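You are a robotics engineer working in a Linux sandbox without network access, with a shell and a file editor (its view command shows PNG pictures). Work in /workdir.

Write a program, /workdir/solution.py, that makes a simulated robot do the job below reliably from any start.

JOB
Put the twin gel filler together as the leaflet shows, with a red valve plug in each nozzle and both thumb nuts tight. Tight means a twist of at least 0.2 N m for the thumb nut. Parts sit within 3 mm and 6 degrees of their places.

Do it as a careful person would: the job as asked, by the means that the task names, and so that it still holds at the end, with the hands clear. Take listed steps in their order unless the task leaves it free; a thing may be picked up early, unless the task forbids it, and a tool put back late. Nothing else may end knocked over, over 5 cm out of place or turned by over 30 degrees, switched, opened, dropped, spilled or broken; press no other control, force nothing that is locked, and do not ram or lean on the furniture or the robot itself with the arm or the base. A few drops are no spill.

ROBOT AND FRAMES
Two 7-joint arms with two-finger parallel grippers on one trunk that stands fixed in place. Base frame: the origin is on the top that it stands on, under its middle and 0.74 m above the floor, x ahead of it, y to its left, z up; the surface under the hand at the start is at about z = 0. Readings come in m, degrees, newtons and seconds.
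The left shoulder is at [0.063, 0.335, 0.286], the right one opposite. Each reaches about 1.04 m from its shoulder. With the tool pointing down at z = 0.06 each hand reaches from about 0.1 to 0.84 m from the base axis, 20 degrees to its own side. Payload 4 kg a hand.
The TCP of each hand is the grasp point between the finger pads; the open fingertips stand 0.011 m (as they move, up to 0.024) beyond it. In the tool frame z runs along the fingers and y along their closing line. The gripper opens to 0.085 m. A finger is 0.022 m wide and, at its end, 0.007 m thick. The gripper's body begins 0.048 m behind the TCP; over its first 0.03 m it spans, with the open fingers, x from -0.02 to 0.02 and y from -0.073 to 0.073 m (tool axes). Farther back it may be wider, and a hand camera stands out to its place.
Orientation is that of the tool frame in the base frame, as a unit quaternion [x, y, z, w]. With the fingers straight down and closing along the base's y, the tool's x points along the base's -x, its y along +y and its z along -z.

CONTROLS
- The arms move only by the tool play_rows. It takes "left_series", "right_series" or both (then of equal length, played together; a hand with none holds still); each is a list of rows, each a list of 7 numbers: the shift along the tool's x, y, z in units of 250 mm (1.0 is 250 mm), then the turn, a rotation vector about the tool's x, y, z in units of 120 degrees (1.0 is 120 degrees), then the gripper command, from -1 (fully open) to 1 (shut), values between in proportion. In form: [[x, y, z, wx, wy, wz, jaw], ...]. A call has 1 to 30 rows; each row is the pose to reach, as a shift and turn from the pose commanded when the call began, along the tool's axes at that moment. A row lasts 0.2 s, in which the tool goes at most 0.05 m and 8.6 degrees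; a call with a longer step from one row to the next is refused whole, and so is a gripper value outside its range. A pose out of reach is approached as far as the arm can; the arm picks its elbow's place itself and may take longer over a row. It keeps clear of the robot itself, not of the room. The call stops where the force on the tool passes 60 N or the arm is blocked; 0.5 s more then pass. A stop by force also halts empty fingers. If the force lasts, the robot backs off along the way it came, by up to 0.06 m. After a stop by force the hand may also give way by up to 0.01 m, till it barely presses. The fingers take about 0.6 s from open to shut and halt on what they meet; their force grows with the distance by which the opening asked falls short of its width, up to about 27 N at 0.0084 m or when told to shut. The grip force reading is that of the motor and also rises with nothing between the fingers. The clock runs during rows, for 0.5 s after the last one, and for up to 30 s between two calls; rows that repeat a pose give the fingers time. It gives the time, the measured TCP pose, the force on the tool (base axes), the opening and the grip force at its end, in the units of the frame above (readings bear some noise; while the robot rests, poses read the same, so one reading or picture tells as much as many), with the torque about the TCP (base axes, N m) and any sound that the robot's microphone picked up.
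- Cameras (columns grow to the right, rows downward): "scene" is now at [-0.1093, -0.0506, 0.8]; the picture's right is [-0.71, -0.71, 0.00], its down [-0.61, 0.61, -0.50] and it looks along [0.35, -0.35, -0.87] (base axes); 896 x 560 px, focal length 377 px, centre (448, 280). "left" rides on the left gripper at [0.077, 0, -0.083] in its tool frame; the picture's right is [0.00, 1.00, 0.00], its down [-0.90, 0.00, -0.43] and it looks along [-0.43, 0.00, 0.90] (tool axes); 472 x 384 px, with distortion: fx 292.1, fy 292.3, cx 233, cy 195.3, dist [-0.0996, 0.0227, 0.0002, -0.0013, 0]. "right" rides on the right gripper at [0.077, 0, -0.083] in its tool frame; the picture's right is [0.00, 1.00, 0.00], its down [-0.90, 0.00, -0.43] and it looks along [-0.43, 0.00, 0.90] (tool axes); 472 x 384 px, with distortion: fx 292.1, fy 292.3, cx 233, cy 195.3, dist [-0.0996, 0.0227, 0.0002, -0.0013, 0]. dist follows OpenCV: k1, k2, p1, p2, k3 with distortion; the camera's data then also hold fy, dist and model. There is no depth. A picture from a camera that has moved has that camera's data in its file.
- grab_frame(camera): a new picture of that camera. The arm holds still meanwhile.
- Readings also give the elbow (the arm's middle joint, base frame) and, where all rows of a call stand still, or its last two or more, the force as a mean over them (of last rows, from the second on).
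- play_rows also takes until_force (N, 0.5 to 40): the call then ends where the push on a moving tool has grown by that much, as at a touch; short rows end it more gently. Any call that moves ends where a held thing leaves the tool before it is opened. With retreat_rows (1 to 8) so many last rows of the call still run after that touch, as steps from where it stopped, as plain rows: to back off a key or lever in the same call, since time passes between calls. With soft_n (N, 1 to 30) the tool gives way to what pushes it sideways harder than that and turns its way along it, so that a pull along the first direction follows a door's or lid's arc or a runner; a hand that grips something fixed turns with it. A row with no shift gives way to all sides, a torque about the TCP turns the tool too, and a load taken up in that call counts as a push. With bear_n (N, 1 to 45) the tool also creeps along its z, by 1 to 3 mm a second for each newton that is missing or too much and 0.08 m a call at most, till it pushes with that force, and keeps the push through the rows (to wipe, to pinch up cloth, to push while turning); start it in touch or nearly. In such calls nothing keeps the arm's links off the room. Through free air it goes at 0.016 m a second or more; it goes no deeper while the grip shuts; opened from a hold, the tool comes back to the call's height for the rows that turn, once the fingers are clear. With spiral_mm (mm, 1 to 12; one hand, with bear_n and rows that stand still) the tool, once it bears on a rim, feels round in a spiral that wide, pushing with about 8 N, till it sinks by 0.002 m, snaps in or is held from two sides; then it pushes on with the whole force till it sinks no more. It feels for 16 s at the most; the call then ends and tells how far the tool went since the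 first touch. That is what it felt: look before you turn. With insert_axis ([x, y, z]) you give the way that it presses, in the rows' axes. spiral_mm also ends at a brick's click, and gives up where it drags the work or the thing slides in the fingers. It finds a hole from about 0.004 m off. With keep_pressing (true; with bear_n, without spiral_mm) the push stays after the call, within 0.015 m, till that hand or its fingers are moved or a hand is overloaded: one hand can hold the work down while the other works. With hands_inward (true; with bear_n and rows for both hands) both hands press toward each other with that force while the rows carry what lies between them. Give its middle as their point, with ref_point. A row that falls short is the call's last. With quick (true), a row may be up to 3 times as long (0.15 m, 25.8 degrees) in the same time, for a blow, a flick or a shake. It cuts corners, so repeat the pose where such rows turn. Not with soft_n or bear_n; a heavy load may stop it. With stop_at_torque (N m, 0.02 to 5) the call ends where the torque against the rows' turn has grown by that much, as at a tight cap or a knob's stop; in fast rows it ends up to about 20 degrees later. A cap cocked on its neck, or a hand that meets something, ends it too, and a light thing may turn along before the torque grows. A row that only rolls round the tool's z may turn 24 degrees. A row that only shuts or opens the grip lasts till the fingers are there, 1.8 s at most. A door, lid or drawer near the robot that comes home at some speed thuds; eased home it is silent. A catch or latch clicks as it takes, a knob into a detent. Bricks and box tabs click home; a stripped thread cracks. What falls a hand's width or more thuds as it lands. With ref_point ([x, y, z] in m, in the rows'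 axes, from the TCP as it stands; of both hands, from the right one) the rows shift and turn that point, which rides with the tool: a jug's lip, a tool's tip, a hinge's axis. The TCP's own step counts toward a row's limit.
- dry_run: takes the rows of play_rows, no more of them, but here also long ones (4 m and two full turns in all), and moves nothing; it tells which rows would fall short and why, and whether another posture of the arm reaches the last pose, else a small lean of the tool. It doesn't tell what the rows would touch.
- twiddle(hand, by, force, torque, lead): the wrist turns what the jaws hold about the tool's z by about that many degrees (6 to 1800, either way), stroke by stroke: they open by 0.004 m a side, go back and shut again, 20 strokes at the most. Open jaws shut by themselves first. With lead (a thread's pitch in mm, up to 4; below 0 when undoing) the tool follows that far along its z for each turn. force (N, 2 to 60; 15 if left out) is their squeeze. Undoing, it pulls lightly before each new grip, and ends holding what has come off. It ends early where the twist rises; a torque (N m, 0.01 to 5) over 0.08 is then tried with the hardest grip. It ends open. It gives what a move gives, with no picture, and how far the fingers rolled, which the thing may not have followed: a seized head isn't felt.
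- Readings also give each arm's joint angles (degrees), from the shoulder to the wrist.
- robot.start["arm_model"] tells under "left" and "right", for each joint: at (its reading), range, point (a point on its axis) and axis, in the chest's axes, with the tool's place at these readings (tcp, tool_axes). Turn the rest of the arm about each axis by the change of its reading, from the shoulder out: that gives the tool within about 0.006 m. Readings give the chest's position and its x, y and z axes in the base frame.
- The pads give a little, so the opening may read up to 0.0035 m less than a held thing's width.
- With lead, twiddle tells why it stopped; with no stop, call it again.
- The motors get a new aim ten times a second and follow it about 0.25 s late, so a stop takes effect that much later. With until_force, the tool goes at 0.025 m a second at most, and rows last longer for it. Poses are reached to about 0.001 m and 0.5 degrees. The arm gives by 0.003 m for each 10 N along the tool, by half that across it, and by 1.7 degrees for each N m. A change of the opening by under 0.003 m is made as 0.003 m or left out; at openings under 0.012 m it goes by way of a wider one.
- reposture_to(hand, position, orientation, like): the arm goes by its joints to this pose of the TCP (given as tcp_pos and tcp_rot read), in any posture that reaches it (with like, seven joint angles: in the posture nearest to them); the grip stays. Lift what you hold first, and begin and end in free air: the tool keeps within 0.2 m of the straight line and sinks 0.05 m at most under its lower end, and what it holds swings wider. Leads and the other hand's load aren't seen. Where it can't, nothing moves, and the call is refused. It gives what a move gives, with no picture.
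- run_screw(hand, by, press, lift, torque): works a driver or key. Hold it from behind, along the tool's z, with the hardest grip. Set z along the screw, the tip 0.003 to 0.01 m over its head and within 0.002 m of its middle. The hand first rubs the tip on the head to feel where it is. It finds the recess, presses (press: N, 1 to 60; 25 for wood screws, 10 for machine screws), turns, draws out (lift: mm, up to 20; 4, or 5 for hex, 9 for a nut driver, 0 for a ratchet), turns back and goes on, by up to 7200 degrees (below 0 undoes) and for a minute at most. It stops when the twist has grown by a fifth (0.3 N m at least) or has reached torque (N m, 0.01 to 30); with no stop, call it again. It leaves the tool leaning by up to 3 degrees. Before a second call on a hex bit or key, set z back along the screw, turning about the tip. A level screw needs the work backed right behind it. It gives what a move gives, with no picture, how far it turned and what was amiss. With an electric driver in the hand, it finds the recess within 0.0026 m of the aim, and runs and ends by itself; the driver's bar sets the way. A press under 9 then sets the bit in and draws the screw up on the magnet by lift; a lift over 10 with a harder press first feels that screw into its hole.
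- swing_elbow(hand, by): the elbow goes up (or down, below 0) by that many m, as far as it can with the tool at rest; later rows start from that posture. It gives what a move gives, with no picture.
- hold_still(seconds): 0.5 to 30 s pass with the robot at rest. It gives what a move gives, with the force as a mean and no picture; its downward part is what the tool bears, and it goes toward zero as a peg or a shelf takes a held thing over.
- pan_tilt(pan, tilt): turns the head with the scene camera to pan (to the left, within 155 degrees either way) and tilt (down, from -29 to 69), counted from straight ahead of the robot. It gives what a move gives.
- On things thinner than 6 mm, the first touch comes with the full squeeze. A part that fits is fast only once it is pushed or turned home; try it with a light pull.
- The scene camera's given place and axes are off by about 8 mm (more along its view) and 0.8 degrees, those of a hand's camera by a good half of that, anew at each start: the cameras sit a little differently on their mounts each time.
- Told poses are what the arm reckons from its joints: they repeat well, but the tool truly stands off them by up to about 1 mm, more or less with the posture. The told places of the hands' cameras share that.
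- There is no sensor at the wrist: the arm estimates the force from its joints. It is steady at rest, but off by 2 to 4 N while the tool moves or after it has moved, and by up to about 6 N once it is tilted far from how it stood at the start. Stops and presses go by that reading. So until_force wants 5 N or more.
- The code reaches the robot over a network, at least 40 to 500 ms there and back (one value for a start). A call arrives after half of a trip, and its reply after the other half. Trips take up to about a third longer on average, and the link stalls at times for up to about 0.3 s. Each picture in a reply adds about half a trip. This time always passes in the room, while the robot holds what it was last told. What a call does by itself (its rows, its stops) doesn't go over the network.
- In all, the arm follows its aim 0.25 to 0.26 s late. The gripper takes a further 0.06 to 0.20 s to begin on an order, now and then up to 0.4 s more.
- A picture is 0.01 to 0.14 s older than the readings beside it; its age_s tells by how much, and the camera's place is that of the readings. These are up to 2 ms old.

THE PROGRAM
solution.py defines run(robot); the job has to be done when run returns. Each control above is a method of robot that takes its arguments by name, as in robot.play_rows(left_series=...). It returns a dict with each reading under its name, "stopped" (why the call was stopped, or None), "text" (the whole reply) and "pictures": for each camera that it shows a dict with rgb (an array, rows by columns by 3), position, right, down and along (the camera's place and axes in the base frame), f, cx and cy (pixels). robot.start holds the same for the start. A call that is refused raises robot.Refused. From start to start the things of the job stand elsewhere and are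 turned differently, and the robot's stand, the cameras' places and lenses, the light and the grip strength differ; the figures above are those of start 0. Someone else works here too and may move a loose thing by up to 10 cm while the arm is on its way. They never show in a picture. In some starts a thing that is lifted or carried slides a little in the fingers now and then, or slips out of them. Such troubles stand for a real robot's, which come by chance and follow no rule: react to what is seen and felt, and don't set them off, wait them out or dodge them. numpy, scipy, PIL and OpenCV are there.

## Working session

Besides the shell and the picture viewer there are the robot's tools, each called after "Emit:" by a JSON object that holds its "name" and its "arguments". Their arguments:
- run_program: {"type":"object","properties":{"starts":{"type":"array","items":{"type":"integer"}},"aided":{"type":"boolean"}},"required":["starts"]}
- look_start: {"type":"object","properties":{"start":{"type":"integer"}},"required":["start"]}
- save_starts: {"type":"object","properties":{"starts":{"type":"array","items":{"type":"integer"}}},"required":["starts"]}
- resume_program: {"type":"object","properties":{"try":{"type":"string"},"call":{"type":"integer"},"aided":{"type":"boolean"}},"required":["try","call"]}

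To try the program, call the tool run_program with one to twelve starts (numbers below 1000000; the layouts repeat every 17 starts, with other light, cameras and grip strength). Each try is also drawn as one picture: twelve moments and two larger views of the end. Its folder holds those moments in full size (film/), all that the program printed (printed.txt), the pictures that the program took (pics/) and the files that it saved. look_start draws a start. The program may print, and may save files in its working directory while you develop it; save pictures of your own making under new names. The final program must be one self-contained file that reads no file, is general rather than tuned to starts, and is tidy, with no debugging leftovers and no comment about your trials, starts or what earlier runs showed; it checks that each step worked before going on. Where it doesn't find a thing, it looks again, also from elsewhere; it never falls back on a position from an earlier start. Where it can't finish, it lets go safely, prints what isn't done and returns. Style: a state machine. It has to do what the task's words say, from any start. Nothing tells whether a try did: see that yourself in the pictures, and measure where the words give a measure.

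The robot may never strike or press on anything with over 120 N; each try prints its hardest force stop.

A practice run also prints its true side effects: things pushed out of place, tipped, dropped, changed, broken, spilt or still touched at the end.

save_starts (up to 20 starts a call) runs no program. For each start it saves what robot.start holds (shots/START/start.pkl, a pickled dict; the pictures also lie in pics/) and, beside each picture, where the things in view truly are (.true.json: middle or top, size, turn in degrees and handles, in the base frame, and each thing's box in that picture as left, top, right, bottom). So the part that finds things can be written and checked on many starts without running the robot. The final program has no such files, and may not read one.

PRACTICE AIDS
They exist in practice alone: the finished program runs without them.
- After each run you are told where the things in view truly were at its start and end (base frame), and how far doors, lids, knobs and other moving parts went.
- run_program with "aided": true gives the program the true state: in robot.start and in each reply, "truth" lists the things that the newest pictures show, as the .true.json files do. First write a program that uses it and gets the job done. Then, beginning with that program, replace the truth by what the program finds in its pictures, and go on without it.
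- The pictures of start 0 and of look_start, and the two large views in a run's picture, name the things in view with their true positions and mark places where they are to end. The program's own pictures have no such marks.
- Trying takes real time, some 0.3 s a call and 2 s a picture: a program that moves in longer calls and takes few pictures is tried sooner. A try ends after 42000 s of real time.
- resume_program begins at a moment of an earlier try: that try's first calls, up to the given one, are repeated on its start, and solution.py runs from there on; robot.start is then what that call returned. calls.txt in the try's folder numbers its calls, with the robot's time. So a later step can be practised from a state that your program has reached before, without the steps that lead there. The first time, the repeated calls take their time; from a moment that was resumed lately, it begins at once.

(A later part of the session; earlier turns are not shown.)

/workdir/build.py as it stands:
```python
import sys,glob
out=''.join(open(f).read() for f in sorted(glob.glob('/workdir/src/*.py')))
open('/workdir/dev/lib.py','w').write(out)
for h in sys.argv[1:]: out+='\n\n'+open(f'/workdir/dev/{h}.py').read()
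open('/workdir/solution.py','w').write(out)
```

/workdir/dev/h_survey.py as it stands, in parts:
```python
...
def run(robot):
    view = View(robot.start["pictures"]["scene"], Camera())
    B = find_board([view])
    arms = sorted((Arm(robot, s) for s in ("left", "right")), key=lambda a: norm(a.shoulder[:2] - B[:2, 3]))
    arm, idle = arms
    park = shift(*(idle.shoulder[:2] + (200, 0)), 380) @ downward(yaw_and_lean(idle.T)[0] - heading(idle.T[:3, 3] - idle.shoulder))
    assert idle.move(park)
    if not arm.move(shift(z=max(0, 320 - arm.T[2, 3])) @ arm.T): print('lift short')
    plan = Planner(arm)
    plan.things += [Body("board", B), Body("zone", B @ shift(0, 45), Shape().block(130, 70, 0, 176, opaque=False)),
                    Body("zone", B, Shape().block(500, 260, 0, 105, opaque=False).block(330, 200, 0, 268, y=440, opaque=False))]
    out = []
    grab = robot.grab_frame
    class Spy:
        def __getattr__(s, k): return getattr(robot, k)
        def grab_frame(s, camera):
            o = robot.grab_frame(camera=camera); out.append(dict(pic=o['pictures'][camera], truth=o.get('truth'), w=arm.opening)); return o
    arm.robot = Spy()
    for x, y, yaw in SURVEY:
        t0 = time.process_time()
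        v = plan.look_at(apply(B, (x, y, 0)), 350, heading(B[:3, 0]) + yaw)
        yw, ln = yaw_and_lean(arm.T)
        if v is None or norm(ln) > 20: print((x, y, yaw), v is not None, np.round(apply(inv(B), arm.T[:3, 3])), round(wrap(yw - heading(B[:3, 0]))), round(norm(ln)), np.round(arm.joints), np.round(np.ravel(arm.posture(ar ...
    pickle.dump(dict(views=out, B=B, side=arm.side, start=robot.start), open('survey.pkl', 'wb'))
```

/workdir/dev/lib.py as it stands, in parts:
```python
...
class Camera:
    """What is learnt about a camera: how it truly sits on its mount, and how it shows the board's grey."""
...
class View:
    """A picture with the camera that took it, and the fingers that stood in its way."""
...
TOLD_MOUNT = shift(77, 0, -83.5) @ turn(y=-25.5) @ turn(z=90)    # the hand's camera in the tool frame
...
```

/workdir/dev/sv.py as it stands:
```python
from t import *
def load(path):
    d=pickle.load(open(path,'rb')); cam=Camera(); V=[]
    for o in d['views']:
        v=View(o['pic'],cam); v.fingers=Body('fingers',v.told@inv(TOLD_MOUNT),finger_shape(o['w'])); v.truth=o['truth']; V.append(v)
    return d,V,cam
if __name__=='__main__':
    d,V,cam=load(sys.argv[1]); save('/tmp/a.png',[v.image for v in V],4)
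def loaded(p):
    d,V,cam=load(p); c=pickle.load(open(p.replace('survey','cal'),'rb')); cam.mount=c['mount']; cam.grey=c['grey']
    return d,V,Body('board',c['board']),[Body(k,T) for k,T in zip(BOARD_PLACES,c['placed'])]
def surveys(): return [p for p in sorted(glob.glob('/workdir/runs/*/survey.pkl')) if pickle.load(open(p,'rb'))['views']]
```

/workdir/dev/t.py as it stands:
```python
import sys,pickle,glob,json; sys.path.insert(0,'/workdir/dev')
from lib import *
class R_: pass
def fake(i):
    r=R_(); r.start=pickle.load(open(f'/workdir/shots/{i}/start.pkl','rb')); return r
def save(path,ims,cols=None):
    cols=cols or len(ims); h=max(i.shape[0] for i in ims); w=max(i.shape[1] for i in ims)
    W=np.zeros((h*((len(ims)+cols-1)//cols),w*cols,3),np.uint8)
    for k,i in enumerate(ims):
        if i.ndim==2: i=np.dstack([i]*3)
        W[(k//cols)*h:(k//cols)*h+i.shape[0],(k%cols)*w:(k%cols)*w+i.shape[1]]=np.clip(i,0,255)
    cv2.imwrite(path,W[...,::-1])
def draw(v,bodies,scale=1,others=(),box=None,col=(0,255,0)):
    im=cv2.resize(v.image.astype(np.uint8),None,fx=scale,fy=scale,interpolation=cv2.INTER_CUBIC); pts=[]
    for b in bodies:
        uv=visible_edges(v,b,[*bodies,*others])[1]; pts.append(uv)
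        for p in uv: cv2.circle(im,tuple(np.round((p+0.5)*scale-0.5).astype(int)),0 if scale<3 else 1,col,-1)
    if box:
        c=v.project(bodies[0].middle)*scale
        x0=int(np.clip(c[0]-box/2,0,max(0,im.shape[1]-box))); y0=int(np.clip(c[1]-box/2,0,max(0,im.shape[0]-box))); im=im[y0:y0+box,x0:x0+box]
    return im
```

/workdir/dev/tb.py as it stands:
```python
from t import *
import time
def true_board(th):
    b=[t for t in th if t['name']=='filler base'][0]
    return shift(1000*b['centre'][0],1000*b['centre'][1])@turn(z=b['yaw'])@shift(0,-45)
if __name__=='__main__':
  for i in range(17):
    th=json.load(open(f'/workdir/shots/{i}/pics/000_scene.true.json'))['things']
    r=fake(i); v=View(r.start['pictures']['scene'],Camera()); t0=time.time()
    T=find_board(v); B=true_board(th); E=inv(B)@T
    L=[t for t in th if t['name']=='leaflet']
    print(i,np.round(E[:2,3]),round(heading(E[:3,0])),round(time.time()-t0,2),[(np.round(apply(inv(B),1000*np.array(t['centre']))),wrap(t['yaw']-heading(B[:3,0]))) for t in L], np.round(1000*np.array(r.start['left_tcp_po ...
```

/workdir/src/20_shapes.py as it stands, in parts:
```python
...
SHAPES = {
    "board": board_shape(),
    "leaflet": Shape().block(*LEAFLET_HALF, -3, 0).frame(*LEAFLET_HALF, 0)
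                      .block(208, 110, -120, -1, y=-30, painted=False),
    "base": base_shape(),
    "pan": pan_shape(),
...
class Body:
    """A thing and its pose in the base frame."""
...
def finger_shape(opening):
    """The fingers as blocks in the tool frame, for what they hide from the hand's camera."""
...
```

View /workdir/runs/013_start16/film.png

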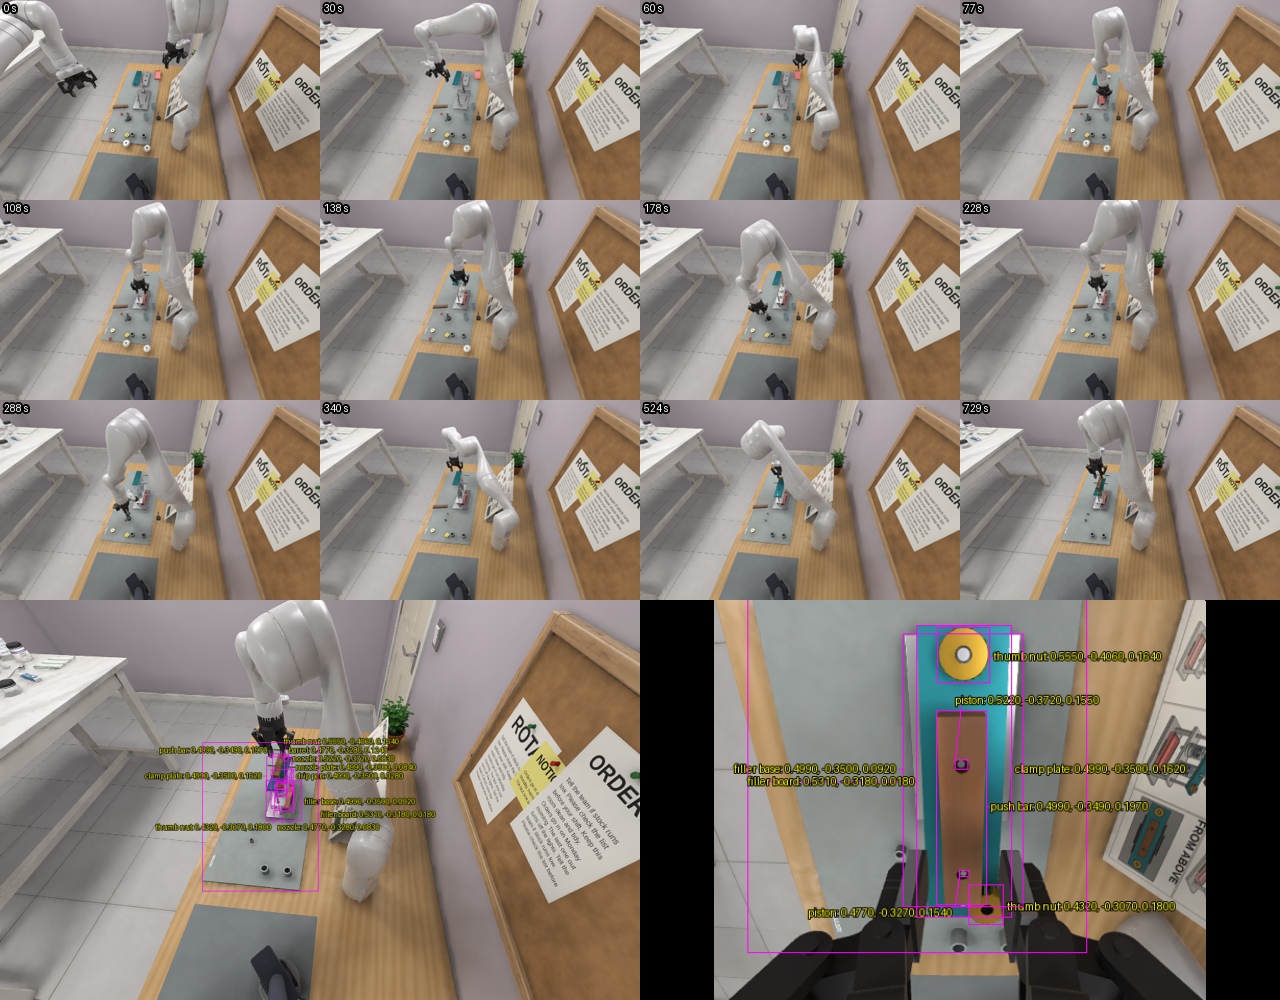

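```bash
cd /workdir; sed -n '90,140p' runs/013_start16/printed.txt | cut -c1-420; ls pics | head -30; cat runs/014_start16/printed.txt | cut -c1-260
```

```text
  hand [ 0.1  0.2 -0.2] [-0.1  0.1  0. ] 0.82 base [0. 0. 0.] 0.0
  hand [-0.   0.  -0.1] [-0.1 -0.1  0. ] 0.83 base [0. 0. 0.] 0.0
  push 6 False [-0.2  0.1  0.3] [-2.  -0.7  0.3] 
  truth [  0.8   0.1 148. ] 0 [144. 152.]
  base [([0.499, -0.35, 0.092], 135.0, 0)]
11 nut [   0.   240.  -240.    36.     4.    33.8    4.5] t 364.3
  relook [-0.1 -0.   0. ] 0.88
  grip True 26.0 31.4
  hand [-0.2  0.2 -0.1] [-0.1 -0.  -0. ] 0.84 base [-0.3  0.1 -0. ] 0.34
  hand [ 0.  0. -0.] [-0.1  0.  -0. ] 0.85 base [-0.2  0.2 -0. ] 0.38
  push 6 False [-0.1 -0.2  7.4] [-2.1  0.6  1.6] 
  twiddle [-0.3  0.7  4.8] [  24.2   41.    58.9   87.1  -36.6   72.3 -175.4] 450.9 None time: 450.9 left_tcp_pos: [0.2637, 0.3336, 0.3801] left_tcp_rot: [-0.367, 0.93, 0.001, 0.001] left_contact_force: [-2.1, -1.7, -0.8] left_mean force: [-2.21, -1.69, -0.74] left_torque: [0.01, -0.35, 0.22] left_gripper_width: 0.0851 left_grasp_force: 0.1 left_joint angles: [23.5, -16.7, 16.1, 106.1, 4.8, 89.9, 129.0] left_elbow: [
  twiddle [-0.6  0.2  1.5] [  25.7   41.8   60.5   87.6  -37.1   72.  -175.9] 523.6 None time: 523.6 left_tcp_pos: [0.2637, 0.3336, 0.3801] left_tcp_rot: [-0.367, 0.93, 0.001, 0.001] left_contact_force: [-1.6, -1.1, -0.9] left_mean force: [-1.8, -1.08, -0.88] left_torque: [-0.09, -0.25, 0.18] left_gripper_width: 0.0851 left_grasp_force: 0.1 left_joint angles: [23.5, -16.7, 16.1, 106.1, 4.8, 89.9, 129.0] left_elbow: [
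  twiddle [-0.5 -0.4 -0.6] [ 12.2  33.8  33.4  87.6 -19.1  63.6 -90.8] 603.2 None time: 603.2 left_tcp_pos: [0.2637, 0.3336, 0.3801] left_tcp_rot: [-0.367, 0.93, 0.001, 0.001] left_contact_force: [-1.7, -1.1, -1.0] left_mean force: [-1.69, -1.06, -0.95] left_torque: [-0.1, -0.28, 0.19] left_gripper_width: 0.0851 left_grasp_force: 0.0 left_joint angles: [23.5, -16.7, 16.1, 106.1, 4.8, 89.9, 129.0] left_elbow: [-0.047,
  twiddle [-1.   0.  -0.6] [  15.9   35.1   39.6   87.7  -23.    64.7 -112.3] 616.2 the twist at the wrist rose to the torque asked for time: 616.2 left_tcp_pos: [0.2637, 0.3336, 0.3801] left_tcp_rot: [-0.367, 0.93, 0.001, 0.001] left_contact_force: [-1.6, -1.0, -0.9] left_mean force: [-1.55, -0.99, -0.93] left_torque: [-0.1, -0.27, 0.18] left_gripper_width: 0.0851 left_grasp_force: 0.1 left_joint angles: [23.5, -16.
  truth [-78.4   0.1 156. ] 0 [150. 162.]
  base [([0.499, -0.35, 0.092], 135.0, 0)]
12 nut [   0.   225.  -225.    39.2    4.    30.2    4.5] t 619.5
  relook [ 0.   0.2 -0. ] 0.88
  grip True 25.2 32.4
  hand [-0.   0.2 -0. ] [ 0.2  0.5 -0. ] 0.82 base [-0.   0.2  0. ] 0.17
  hand [ 0.  0. -0.] [-0.   0.1  0. ] 0.79 base [-0.   0.3 -0. ] 0.18
  push 6 False [ 0.   0.4 15. ] [0.7 0.9 0.9] 
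  twiddle [ 0.1 -0.4 24.2] [ 40.   20.8  46.4 105.8 -16.6  62.  -32.1] 696.9 the grip shut on nothing time: 696.9 left_tcp_pos: [0.2637, 0.3336, 0.3801] left_tcp_rot: [-0.367, 0.93, 0.001, 0.001] left_contact_force: [-1.7, -0.7, -0.6] left_mean force: [-1.63, -0.82, -0.72] left_torque: [-0.15, -0.27, 0.21] left_gripper_width: 0.0851 left_grasp_force: 0.0 left_joint angles: [23.5, -16.7, 16.2, 106.1, 4.8, 89.9, 129.0]
  truth [ 78.6  17.1 172. ] 6 [164. 180.]
  base [([0.499, -0.35, 0.092], 135.0, 0)]
13 bar [  0.  180.  180.   33.8   3.   32.2  21.5] t 700.3
  relook [-0.  -0.1 -0. ] 0.85
  grip True 22.1 31.8
  hand [-0.4  0.2  0. ] [-0.  -0.2 -0.1] 0.92 base [ 0.1  0.2 -0. ] 0.41
  hand [-0.  0.  0.] [-0.1 -0.  -0. ] 0.91 base [ 0.2 -0.1 -0. ] 0.43
  push 6 False [ 0.6  0.4 -3.3] [-0.4  0.8  0.4] 
  push 12 True [ 0.3  0.4 -3.3] [-0.2  0.7  5.4] 
  truth [  1.5  -0.6 189. ] 1 [181. 196.]
  base [([0.499, -0.35, 0.092], 135.0, 0)]
start [ 556.24 -407.39  195.02] -34.9 F [-1.4  0.3  2.2] M 0.08 26.0 stopped in row 1 (right hand): the force on the tool changed by as much as was asked; the commanded pose now lies on the row's line, as far along as the tool got 388.2 [([0.555, -0.406, 0.173
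back [ 557.29 -408.03  195.27] 103.5 F [0.7 2.3 1.8] M 0.06 26.0 None 396.2 [([0.555, -0.406, 0.173], -104.0, 0), ([0.499, -0.35, 0.156], 135.0, 0), ([0.499, -0.35, 0.092], 135.0, 0)]
turned [ 557.19 -406.55  194.18] -108.2 F [-6.2  3.6  1.8] M 0.24 26.0 None 402.8 [([0.555, -0.406, 0.172], -45.0, 0), ([0.499, -0.35, 0.156], 135.0, 0), ([0.499, -0.35, 0.092], 135.0, 0)]
back [ 556.72 -408.47  194.37] 61.9 F [-0.1  1.3  3. ] M 0.06 25.5 None 412.1 [([0.555, -0.406, 0.172], -45.0, 0), ([0.499, -0.35, 0.156], 135.0, 0), ([0.499, -0.35, 0.092], 135.0, 0)]
turned [ 557.68 -407.7   193.19] -149.2 F [0.2 1.3 1.5] M -0.04 25.5 None 419.5 [([0.555, -0.406, 0.171], 17.0, 0), ([0.499, -0.35, 0.156], 135.0, 0), ([0.499, -0.35, 0.092], 135.0, 0)]
back [ 556.92 -408.52  193.56] 65.4 F [-1.   0.3  2.1] M 0.23 25.5 None 430.2 [([0.555, -0.406, 0.171], 17.0, 0), ([0.499, -0.35, 0.156], 135.0, 0), ([0.499, -0.35, 0.092], 135.0, 0)]
turned [ 557.11 -407.46  192.34] -146.4 F [0.8 2.2 1.6] M 0.1 25.2 None 436.9 [([0.555, -0.406, 0.17], 81.0, 0), ([0.499, -0.35, 0.156], 135.0, 0), ([0.499, -0.35, 0.092], 135.0, 0)]
back [ 556.49 -408.28  192.9 ] 57.4 F [-1.8  0.6  1.1] M 0.12 25.2 None 446.1 [([0.555, -0.406, 0.17], 81.0, 0), ([0.499, -0.35, 0.156], 135.0, 0), ([0.499, -0.35, 0.092], 135.0, 0)]
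turned [ 557.08 -407.48  192.15] -149.4 F [-1.8  2.1  1. ] M -0.03 25.2 None 452.8 [([0.556, -0.407, 0.169], 140.0, 0), ([0.499, -0.35, 0.156], 135.0, 0), ([0.499, -0.35, 0.092], 135.0, 0)]
back [ 556.74 -408.02  191.56] 62.9 F [-2.  -0.4  1.3] M 0.02 25.2 None 462.1 [([0.556, -0.407, 0.169], 140.0, 0), ([0.499, -0.35, 0.156], 135.0, 0), ([0.499, -0.35, 0.092], 135.0, 0)]
turned [ 557.05 -407.54  190.75] -149.2 F [-4.2  3.2  2.8] M 0.18 25.2 None 468.8 [([0.556, -0.407, 0.168], -161.0, 0), ([0.499, -0.35, 0.156], 135.0, 0), ([0.499, -0.35, 0.092], 135.0, 0)]
back [ 556.66 -407.38  191.87] 54.7 F [-2.9  1.9  3.4] M 0.21 25.2 None 480.2 [([0.556, -0.407, 0.168], -161.0, 0), ([0.499, -0.35, 0.156], 135.0, 0), ([0.499, -0.35, 0.092], 135.0, 0)]
turned [ 556.61 -407.26  190.65] -150.3 F [-5.9  0.9  3.6] M 0.19 25.2 None 486.8 [([0.556, -0.407, 0.167], -102.0, 0), ([0.499, -0.35, 0.156], 135.0, 0), ([0.499, -0.35, 0.092], 135.0, 0)]
back [ 556.85 -408.46  190.09] 64.3 F [-0.5 -0.8  2.2] M 0.23 25.2 None 497.2 [([0.556, -0.407, 0.167], -102.0, 0), ([0.5, -0.35, 0.156], 135.0, 0), ([0.499, -0.35, 0.092], 135.0, 0)]
turned [ 557.43 -407.58  189.17] -149.6 F [1.6 2.4 2.7] M 0.09 25.2 None 504.1 [([0.556, -0.407, 0.166], -42.0, 0), ([0.5, -0.35, 0.156], 135.0, 0), ([0.499, -0.35, 0.092], 135.0, 0)]
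```

```bash
cd /workdir; for r in 002_start10 003_start10 007_start15 008_start15; do echo $r $(ls runs/$r/pics/*.png | wc -l); done; ls pics; cd dev; python3 - <<'EOF'
from t import *
fs=sorted(glob.glob('/workdir/runs/003_start10/pics/*left.png'))+sorted(glob.glob('/workdir/runs/002_start10/pics/*left.png'))
print(fs)
ims=[cv2.resize(cv2.imread(f)[...,::-1],None,fx=.5,fy=.5) for f in fs[:24]]
save('/tmp/a.png',ims,6)
EOF
```

```text
002_start10 10
003_start10 16
007_start15 14
008_start15 4
['/workdir/runs/003_start10/pics/000_left.png', '/workdir/runs/003_start10/pics/005_left.png', '/workdir/runs/003_start10/pics/007_left.png', '/workdir/runs/003_start10/pics/009_left.png', '/workdir/runs/003_start10/pics/012_left.png', '/workdir/runs/003_start10/pics/014_left.png', '/workdir/runs/003_start10/pics/017_left.png', '/workdir/runs/003_start10/pics/019_left.png', '/workdir/runs/003_start10/pics/021_left.png', '/workdir/runs/003_start10/pics/024_left.png', '/workdir/runs/003_start10/pics/026_left.png', '/workdir/runs/003_start10/pics/029_left.png', '/workdir/runs/003_start10/pics/031_left.png', '/workdir/runs/003_start10/pics/033_left.png', '/workdir/runs/002_start10/pics/000_left.png', '/workdir/runs/002_start10/pics/004_left.png', '/workdir/runs/002_start10/pics/006_left.png', '/workdir/runs/002_start10/pics/008_left.png', '/workdir/runs/002_start10/pics/010_left.png', '/workdir/runs/002_start10/pics/012_left.png', '/workdir/runs/002_start10/pics/015_left.png', '/workdir/runs/002_start10/pics/017_left.png']
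```

View /tmp/a.png

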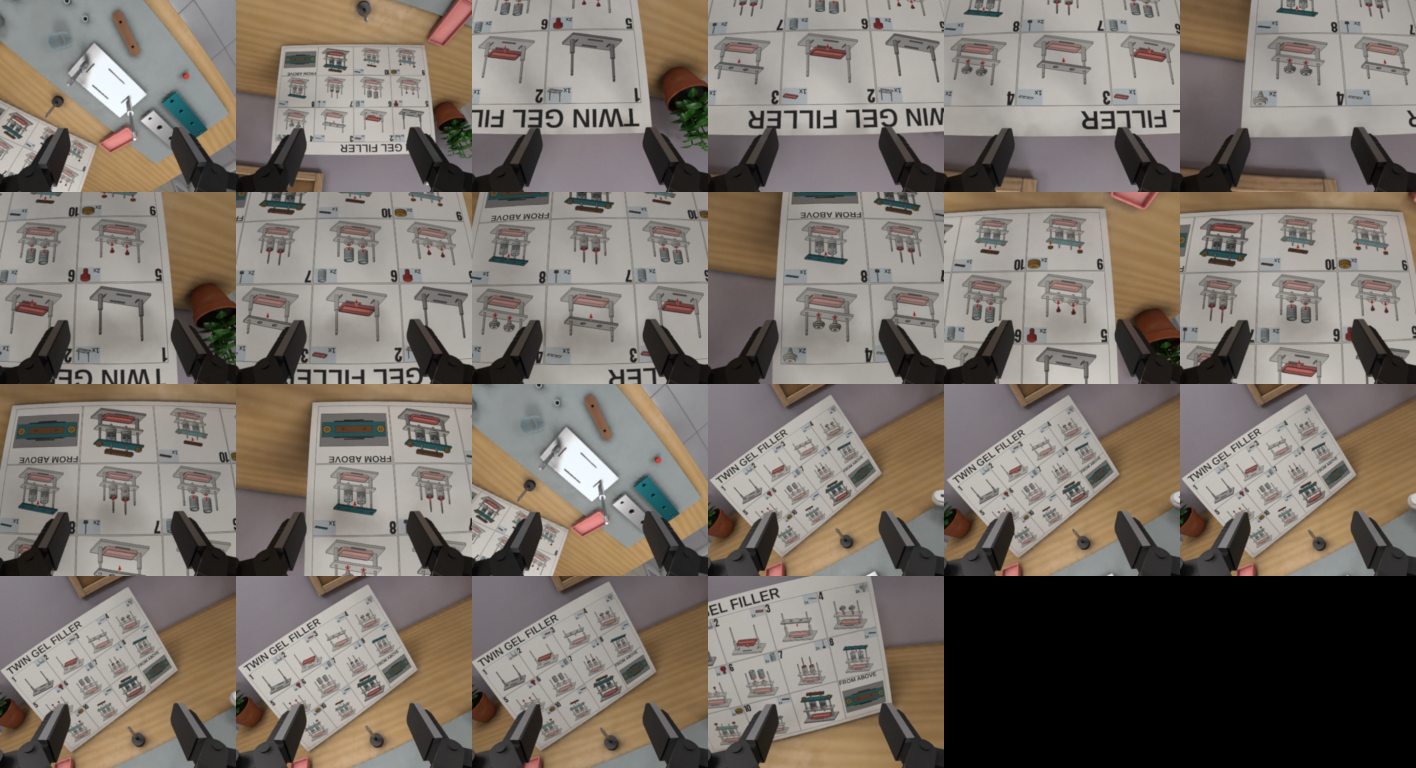

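```bash
cd /workdir/dev; python3 - <<'EOF'
from t import *
a=cv2.imread('/workdir/runs/003_start10/pics/029_left.png')[::-1,::-1,::-1]
b=cv2.imread('/workdir/runs/003_start10/pics/031_left.png')[::-1,::-1,::-1]
f=lambda im:cv2.resize(np.clip(im*1.5,0,255).astype(np.uint8),None,fx=2,fy=2,interpolation=cv2.INTER_CUBIC)
c=cv2.resize(np.clip(b[225:345,150:310]*1.6,0,255).astype(np.uint8),None,fx=6,fy=6,interpolation=cv2.INTER_CUBIC)
save('/workdir/dev/leaflet.png',[f(a)[100:],c],2)
EOF
```

```text
(no output)
```

View /workdir/dev/leaflet.png

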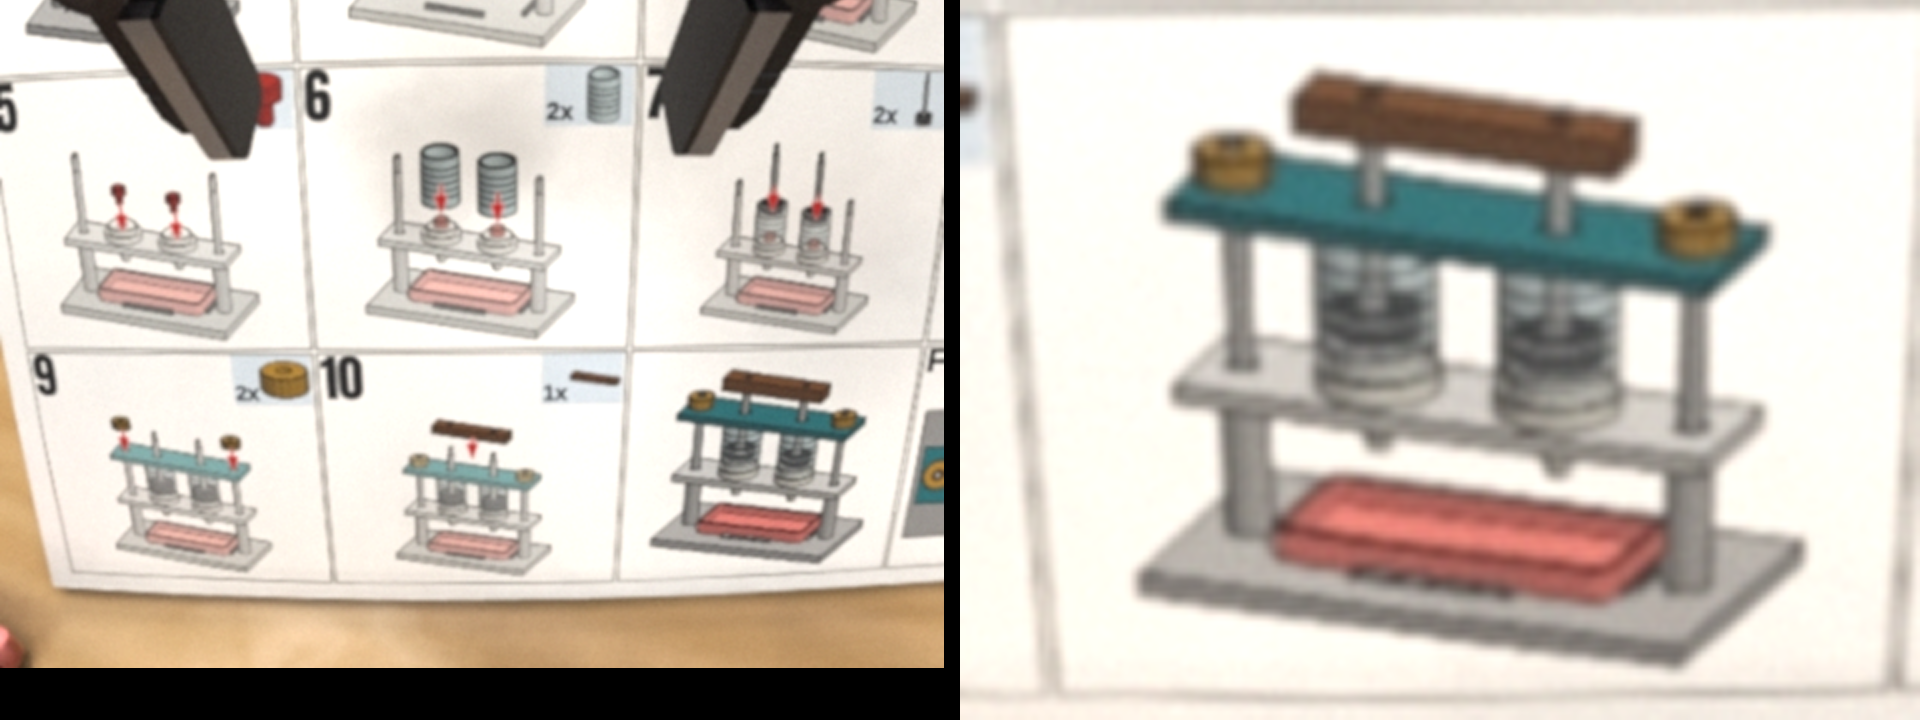

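```bash
cd /workdir/dev; cat > m13.py <<'EOF'
from cal import *
def mload(name,run='013_start16'):
    d=pickle.load(open(f'/workdir/runs/{run}/{name}.pkl','rb')); cam=Camera(); cam.mount=d['mount']; cam.grey=d['grey']
    v=View(d['pic'],cam); v.fingers=Body('fingers',v.told@inv(TOLD_MOUNT),finger_shape(d['w'])); v.truth=d['truth']
    return d,v,[Body(k,T) for k,T in d['things'] if k in SHAPES]
if __name__=='__main__':
    save('/tmp/a.png',[mload(n)[1].image for n in sys.argv[1:]],4)
EOF
python3 m13.py 1_c15 2_c15 4_c15 4_e 6_a 6_c15 7_e 8_c15 9_e 10_c15 11_c15 13_c15; head -5 ../runs/013_start16/calls.txt | cut -c1-300
```

```text
1 4.7 s play_rows
2 5.8 s play_rows
3 10.7 s play_rows
4 16.1 s play_rows
5 16.5 s grab_frame
```

View /tmp/a.png

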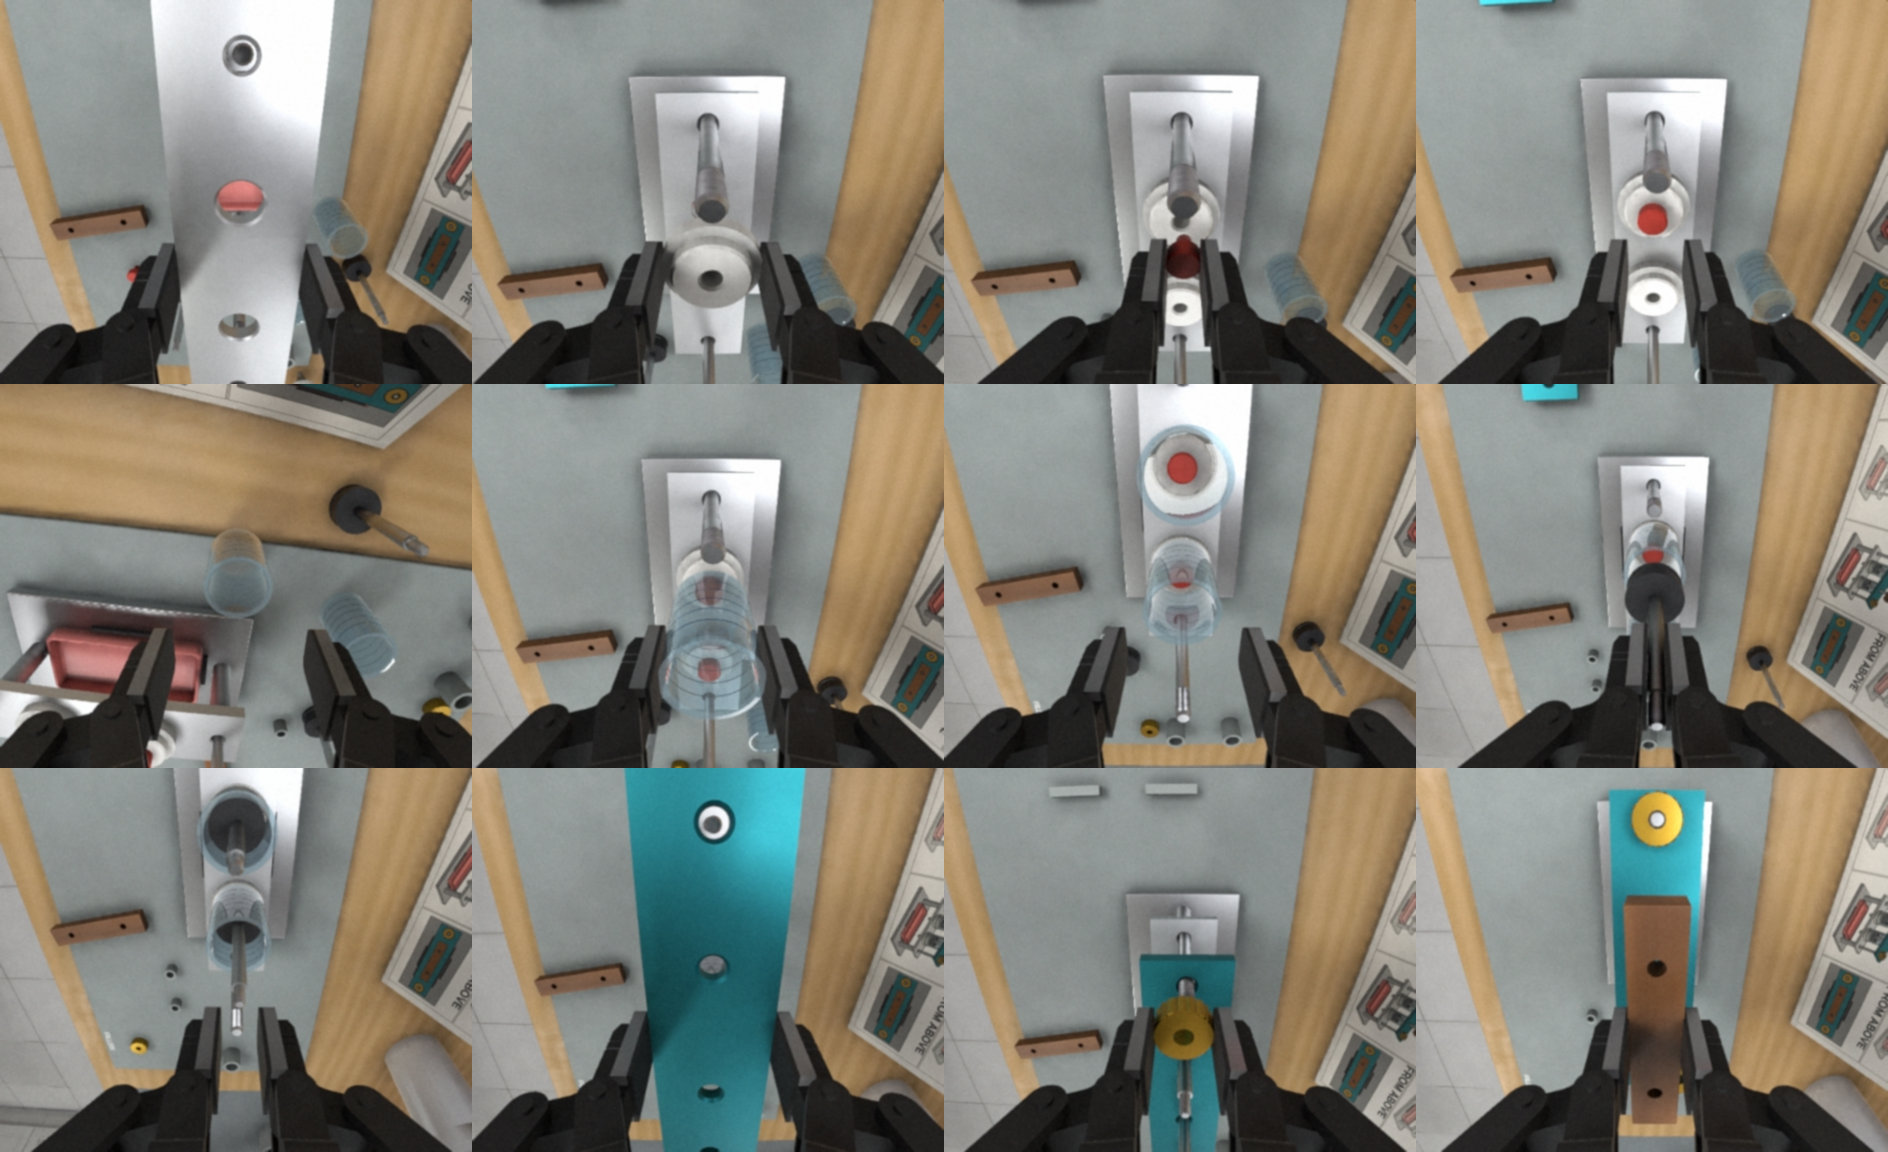

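```bash
cd /workdir; python3 - <<'EOF'
s=open('dev/h_survey.py').read()
s=s.replace("""        def __getattr__(s, k): return getattr(robot, k)
""","""        def __getattr__(s, k): return getattr(robot, k)
        def play_rows(s, **a):
            o = robot.play_rows(**a); log.append({k: v for k, v in o.items() if k not in ('pictures', 'truth')}); return o
""").replace("    out = []\n","    out = []; log = []\n").replace("start=robot.start)","start=robot.start, log=log)")
open('dev/h_survey.py','w').write(s)
EOF
python3 build.py h_survey
```

```text
(no output)
```

Emit:
{"name": "run_program", "arguments": {"starts": [25,32,29,17], "aided": true}}

```text
start 25: the program ran to its end; ended at 44 s after 22 calls; force stops 0; side effects: none; picture: runs/015_start25/film.png
truly, at the start (base frame, m): drip pan middle [0.562, -0.59, 0.014], turned -34.0 degrees; nozzle plate middle [0.679, -0.516, 0.022], turned 135.0 degrees; nozzle middle [0.219, -0.068, 0.021], turned -62.0 degrees; valve plug middle [0.599, -0.237, 0.018], turned -17.0 degrees; barrel middle [0.389, -0.233, 0.036], turned 135.0 degrees; piston middle [0.357, -0.417, 0.047], turned 44.0 degrees; nozzle middle [0.326, 0.018, 0.021], turned 85.0 degrees; valve plug middle [0.233, -0.29, 0.01], turned 171.0 degrees; barrel middle [0.166, -0.139, 0.028], turned 169.0 degrees; piston middle [0.231, 0.011, 0.011], turned -133.0 degrees; clamp plate middle [0.738, -0.457, 0.022], turned 135.0 degrees; push bar middle [0.52, -0.099, 0.015], turned 108.0 degrees; thumb nut middle [0.444, -0.046, 0.014], turned 9.0 degrees; thumb nut middle [0.354, -0.157, 0.014], turned 125.0 degrees; leaflet middle [0.307, -0.586, 0.133], turned 131.0 degrees; filler base middle [0.499, -0.35, 0.092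], turned 135.0 degrees
truly, at the end (base frame, m): drip pan middle [0.562, -0.59, 0.014], turned -34.0 degrees; nozzle plate middle [0.679, -0.516, 0.022], turned 135.0 degrees; nozzle middle [0.219, -0.068, 0.021], turned -62.0 degrees; valve plug middle [0.599, -0.237, 0.018], turned -17.0 degrees; barrel middle [0.389, -0.233, 0.036], turned 135.0 degrees; piston middle [0.357, -0.417, 0.047], turned 44.0 degrees; nozzle middle [0.326, 0.018, 0.021], turned 85.0 degrees; valve plug middle [0.233, -0.29, 0.01], turned 171.0 degrees; barrel middle [0.166, -0.139, 0.028], turned 169.0 degrees; piston middle [0.231, 0.011, 0.011], turned -133.0 degrees; clamp plate middle [0.738, -0.457, 0.022], turned 135.0 degrees; push bar middle [0.52, -0.099, 0.015], turned 108.0 degrees; thumb nut middle [0.444, -0.046, 0.014], turned 9.0 degrees; thumb nut middle [0.354, -0.157, 0.014], turned 125.0 degrees; filler base middle [0.499, -0.35, 0.092], turned 135.0 degrees; filler board middle [0.53, -0.318, 0.018], turned 135.0 degrees

start 32: the program ran to its end; ended at 51 s after 22 calls; force stops 0; side effects: none; picture: runs/015_start32/film.png
truly, at the start (base frame, m): drip pan middle [0.605, -0.587, 0.016], turned 135.0 degrees; nozzle plate middle [0.679, -0.516, 0.022], turned 135.0 degrees; nozzle middle [0.332, -0.167, 0.029], turned -170.0 degrees; valve plug middle [0.552, -0.144, 0.018], turned 164.0 degrees; barrel middle [0.288, -0.346, 0.028], turned 58.0 degrees; piston middle [0.358, -0.284, 0.055], turned -133.0 degrees; nozzle middle [0.392, -0.22, 0.029], turned -142.0 degrees; valve plug middle [0.255, -0.225, 0.018], turned 174.0 degrees; barrel middle [0.307, 0.033, 0.02], turned 45.0 degrees; piston middle [0.187, -0.166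, 0.055], turned -112.0 degrees; clamp plate middle [0.738, -0.457, 0.022], turned 135.0 degrees; push bar middle [0.607, -0.25, 0.015], turned 14.0 degrees; thumb nut middle [0.443, -0.071, 0.014], turned -78.0 degrees; thumb nut middle [0.387, -0.033, 0.014], turned -158.0 degrees; leaflet middle [0.267, -0.535, 0.133], turned 135.0 degrees; filler base middle [0.499, -0.35, 0.092], turned 135.0 degrees
truly, at the end (base frame, m): drip pan middle [0.605, -0.587, 0.016], turned 135.0 degrees; nozzle plate middle [0.679, -0.516, 0.022], turned 135.0 degrees; nozzle middle [0.332, -0.167, 0.029], turned -170.0 degrees; valve plug middle [0.552, -0.144, 0.018], turned 164.0 degrees; barrel middle [0.288, -0.346, 0.028], turned 58.0 degrees; piston middle [0.358, -0.284, 0.055], turned -133.0 degrees; nozzle middle [0.392, -0.22, 0.029], turned -142.0 degrees; valve plug middle [0.255, -0.225, 0.018], turned 174.0 degrees; barrel middle [0.307, 0.033, 0.02], turned 45.0 degrees; piston middle [0.187, -0.166, 0.055], turned -112.0 degrees; clamp plate middle [0.738, -0.457, 0.022], turned 135.0 degrees; push bar middle [0.607, -0.25, 0.015], turned 14.0 degrees; thumb nut middle [0.443, -0.071, 0.014], turned -78.0 degrees; thumb nut middle [0.387, -0.033, 0.014], turned -158.0 degrees; filler base middle [0.499, -0.35, 0.092], turned 135.0 degrees; filler board middle [0.53, -0.318, 0.018], turned 135.0 degrees

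start 29: the program ran to its end; ended at 50 s after 22 calls; force stops 0; side effects: none; picture: runs/015_start29/film.png
truly, at the start (base frame, m): drip pan middle [0.673, -0.655, 0.016], turned -17.0 degrees; nozzle plate middle [0.679, -0.516, 0.022], turned 135.0 degrees; nozzle middle [0.381, -0.202, 0.029], turned 133.0 degrees; valve plug middle [0.496, -0.073, 0.018], turned 46.0 degrees; barrel middle [0.337, -0.385, 0.028], turned -170.0 degrees; piston middle [0.405, -0.46, 0.047], turned -30.0 degrees; nozzle middle [0.233, -0.061, 0.021], turned 118.0 degrees; valve plug middle [0.184, -0.158, 0.018], turned 31.0 degrees; barrel middle [0.467, -0.129, 0.036], turned -80.0 degrees; piston middle [0.255, 0.042, 0.011], turned 76.0 degrees; clamp plate middle [0.738, -0.457, 0.022], turned 135.0 degrees; push bar middle [0.68, -0.29, 0.015], turned -48.0 degrees; thumb nut middle [0.239, -0.298, 0.006], turned 40.0 degrees; thumb nut middle [0.354, -0.056, 0.014], turned -142.0 degrees; leaflet middle [0.292, -0.605, 0.133], turned 126.0 degrees; filler base middle [0.499, -0.35, 0.092], turned 135.0 degrees
truly, at the end (base frame, m): drip pan middle [0.673, -0.655, 0.016], turned -17.0 degrees; nozzle plate middle [0.679, -0.516, 0.022], turned 135.0 degrees; nozzle middle [0.381, -0.202, 0.029], turned 133.0 degrees; valve plug middle [0.496, -0.073, 0.018], turned 46.0 degrees; barrel middle [0.337, -0.385, 0.028], turned -170.0 degrees; piston middle [0.405, -0.46, 0.047], turned -30.0 degrees; nozzle middle [0.233, -0.061, 0.021], turned 118.0 degrees; valve plug middle [0.184, -0.158, 0.018], turned 31.0 degrees; barrel middle [0.467, -0.129, 0.036], turned -80.0 degrees; piston middle [0.255, 0.042, 0.011], turned 76.0 degrees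; clamp plate middle [0.738, -0.457, 0.022], turned 135.0 degrees; push bar middle [0.68, -0.29, 0.015], turned -48.0 degrees; thumb nut middle [0.239, -0.298, 0.006], turned 40.0 degrees; thumb nut middle [0.354, -0.056, 0.014], turned -142.0 degrees; filler base middle [0.499, -0.35, 0.092], turned 135.0 degrees; filler board middle [0.53, -0.318, 0.018], turned 135.0 degrees

start 17: the program ran to its end; ended at 47 s after 22 calls; force stops 0; side effects: none; picture: runs/015_start17/film.png
truly, at the start (base frame, m): drip pan middle [0.528, -0.55, 0.015], turned -45.0 degrees; nozzle plate middle [0.679, -0.516, 0.022], turned 135.0 degrees; nozzle middle [0.272, 0.008, 0.021], turned -81.0 degrees; valve plug middle [0.521, -0.181, 0.018], turned -66.0 degrees; barrel middle [0.43, -0.477, 0.028], turned -175.0 degrees; piston middle [0.347, -0.341, 0.055], turned -149.0 degrees; nozzle middle [0.32, -0.15, 0.029], turned 130.0 degrees; valve plug middle [0.233, -0.146, 0.018], turned -56.0 degrees; barrel middle [0.448, -0.119, 0.036], turned -4.0 degrees; piston middle [0.21, -0.217, 0.055], turned 29.0 degrees; clamp plate middle [0.738, -0.457, 0.022], turned 135.0 degrees; push bar middle [0.436, -0.029, 0.015], turned -45.0 degrees; thumb nut middle [0.4, -0.064, 0.014], turned -48.0 degrees; thumb nut middle [0.163, -0.101, 0.006], turned -61.0 degrees; leaflet middle [0.252, -0.57, 0.133], turned 146.0 degrees; filler base middle [0.499, -0.35, 0.092], turned 135.0 degrees
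truly, at the end (base frame, m): drip pan middle [0.528, -0.55, 0.015], turned -45.0 degrees; nozzle plate middle [0.679, -0.516, 0.022], turned 135.0 degrees; nozzle middle [0.272, 0.008, 0.021], turned -81.0 degrees; valve plug middle [0.521, -0.181, 0.018], turned -66.0 degrees; barrel middle [0.43, -0.477, 0.028], turned -175.0 degrees; piston middle [0.347, -0.341, 0.055], turned -149.0 degrees; nozzle middle [0.32, -0.15, 0.029], turned 130.0 degrees; valve plug middle [0.233, -0.146, 0.018], turned -56.0 degrees; barrel middle [0.448, -0.119, 0.036], turned -4.0 degrees; piston middle [0.21, -0.217, 0.055], turned 29.0 degrees; clamp plate middle [0.738, -0.457, 0.022], turned 135.0 degrees; push bar middle [0.436, -0.029, 0.015], turned -45.0 degrees; thumb nut middle [0.4, -0.064, 0.014], turned -48.0 degrees; thumb nut middle [0.163, -0.101, 0.006], turned -61.0 degrees; filler base middle [0.499, -0.35, 0.092], turned 135.0 degrees; filler board middle [0.53, -0.318, 0.018], turned 135.0 degrees
```

```bash
ls /workdir/runs | tail -5
```

```text
014_start16
015_start17
015_start25
015_start29
015_start32
```

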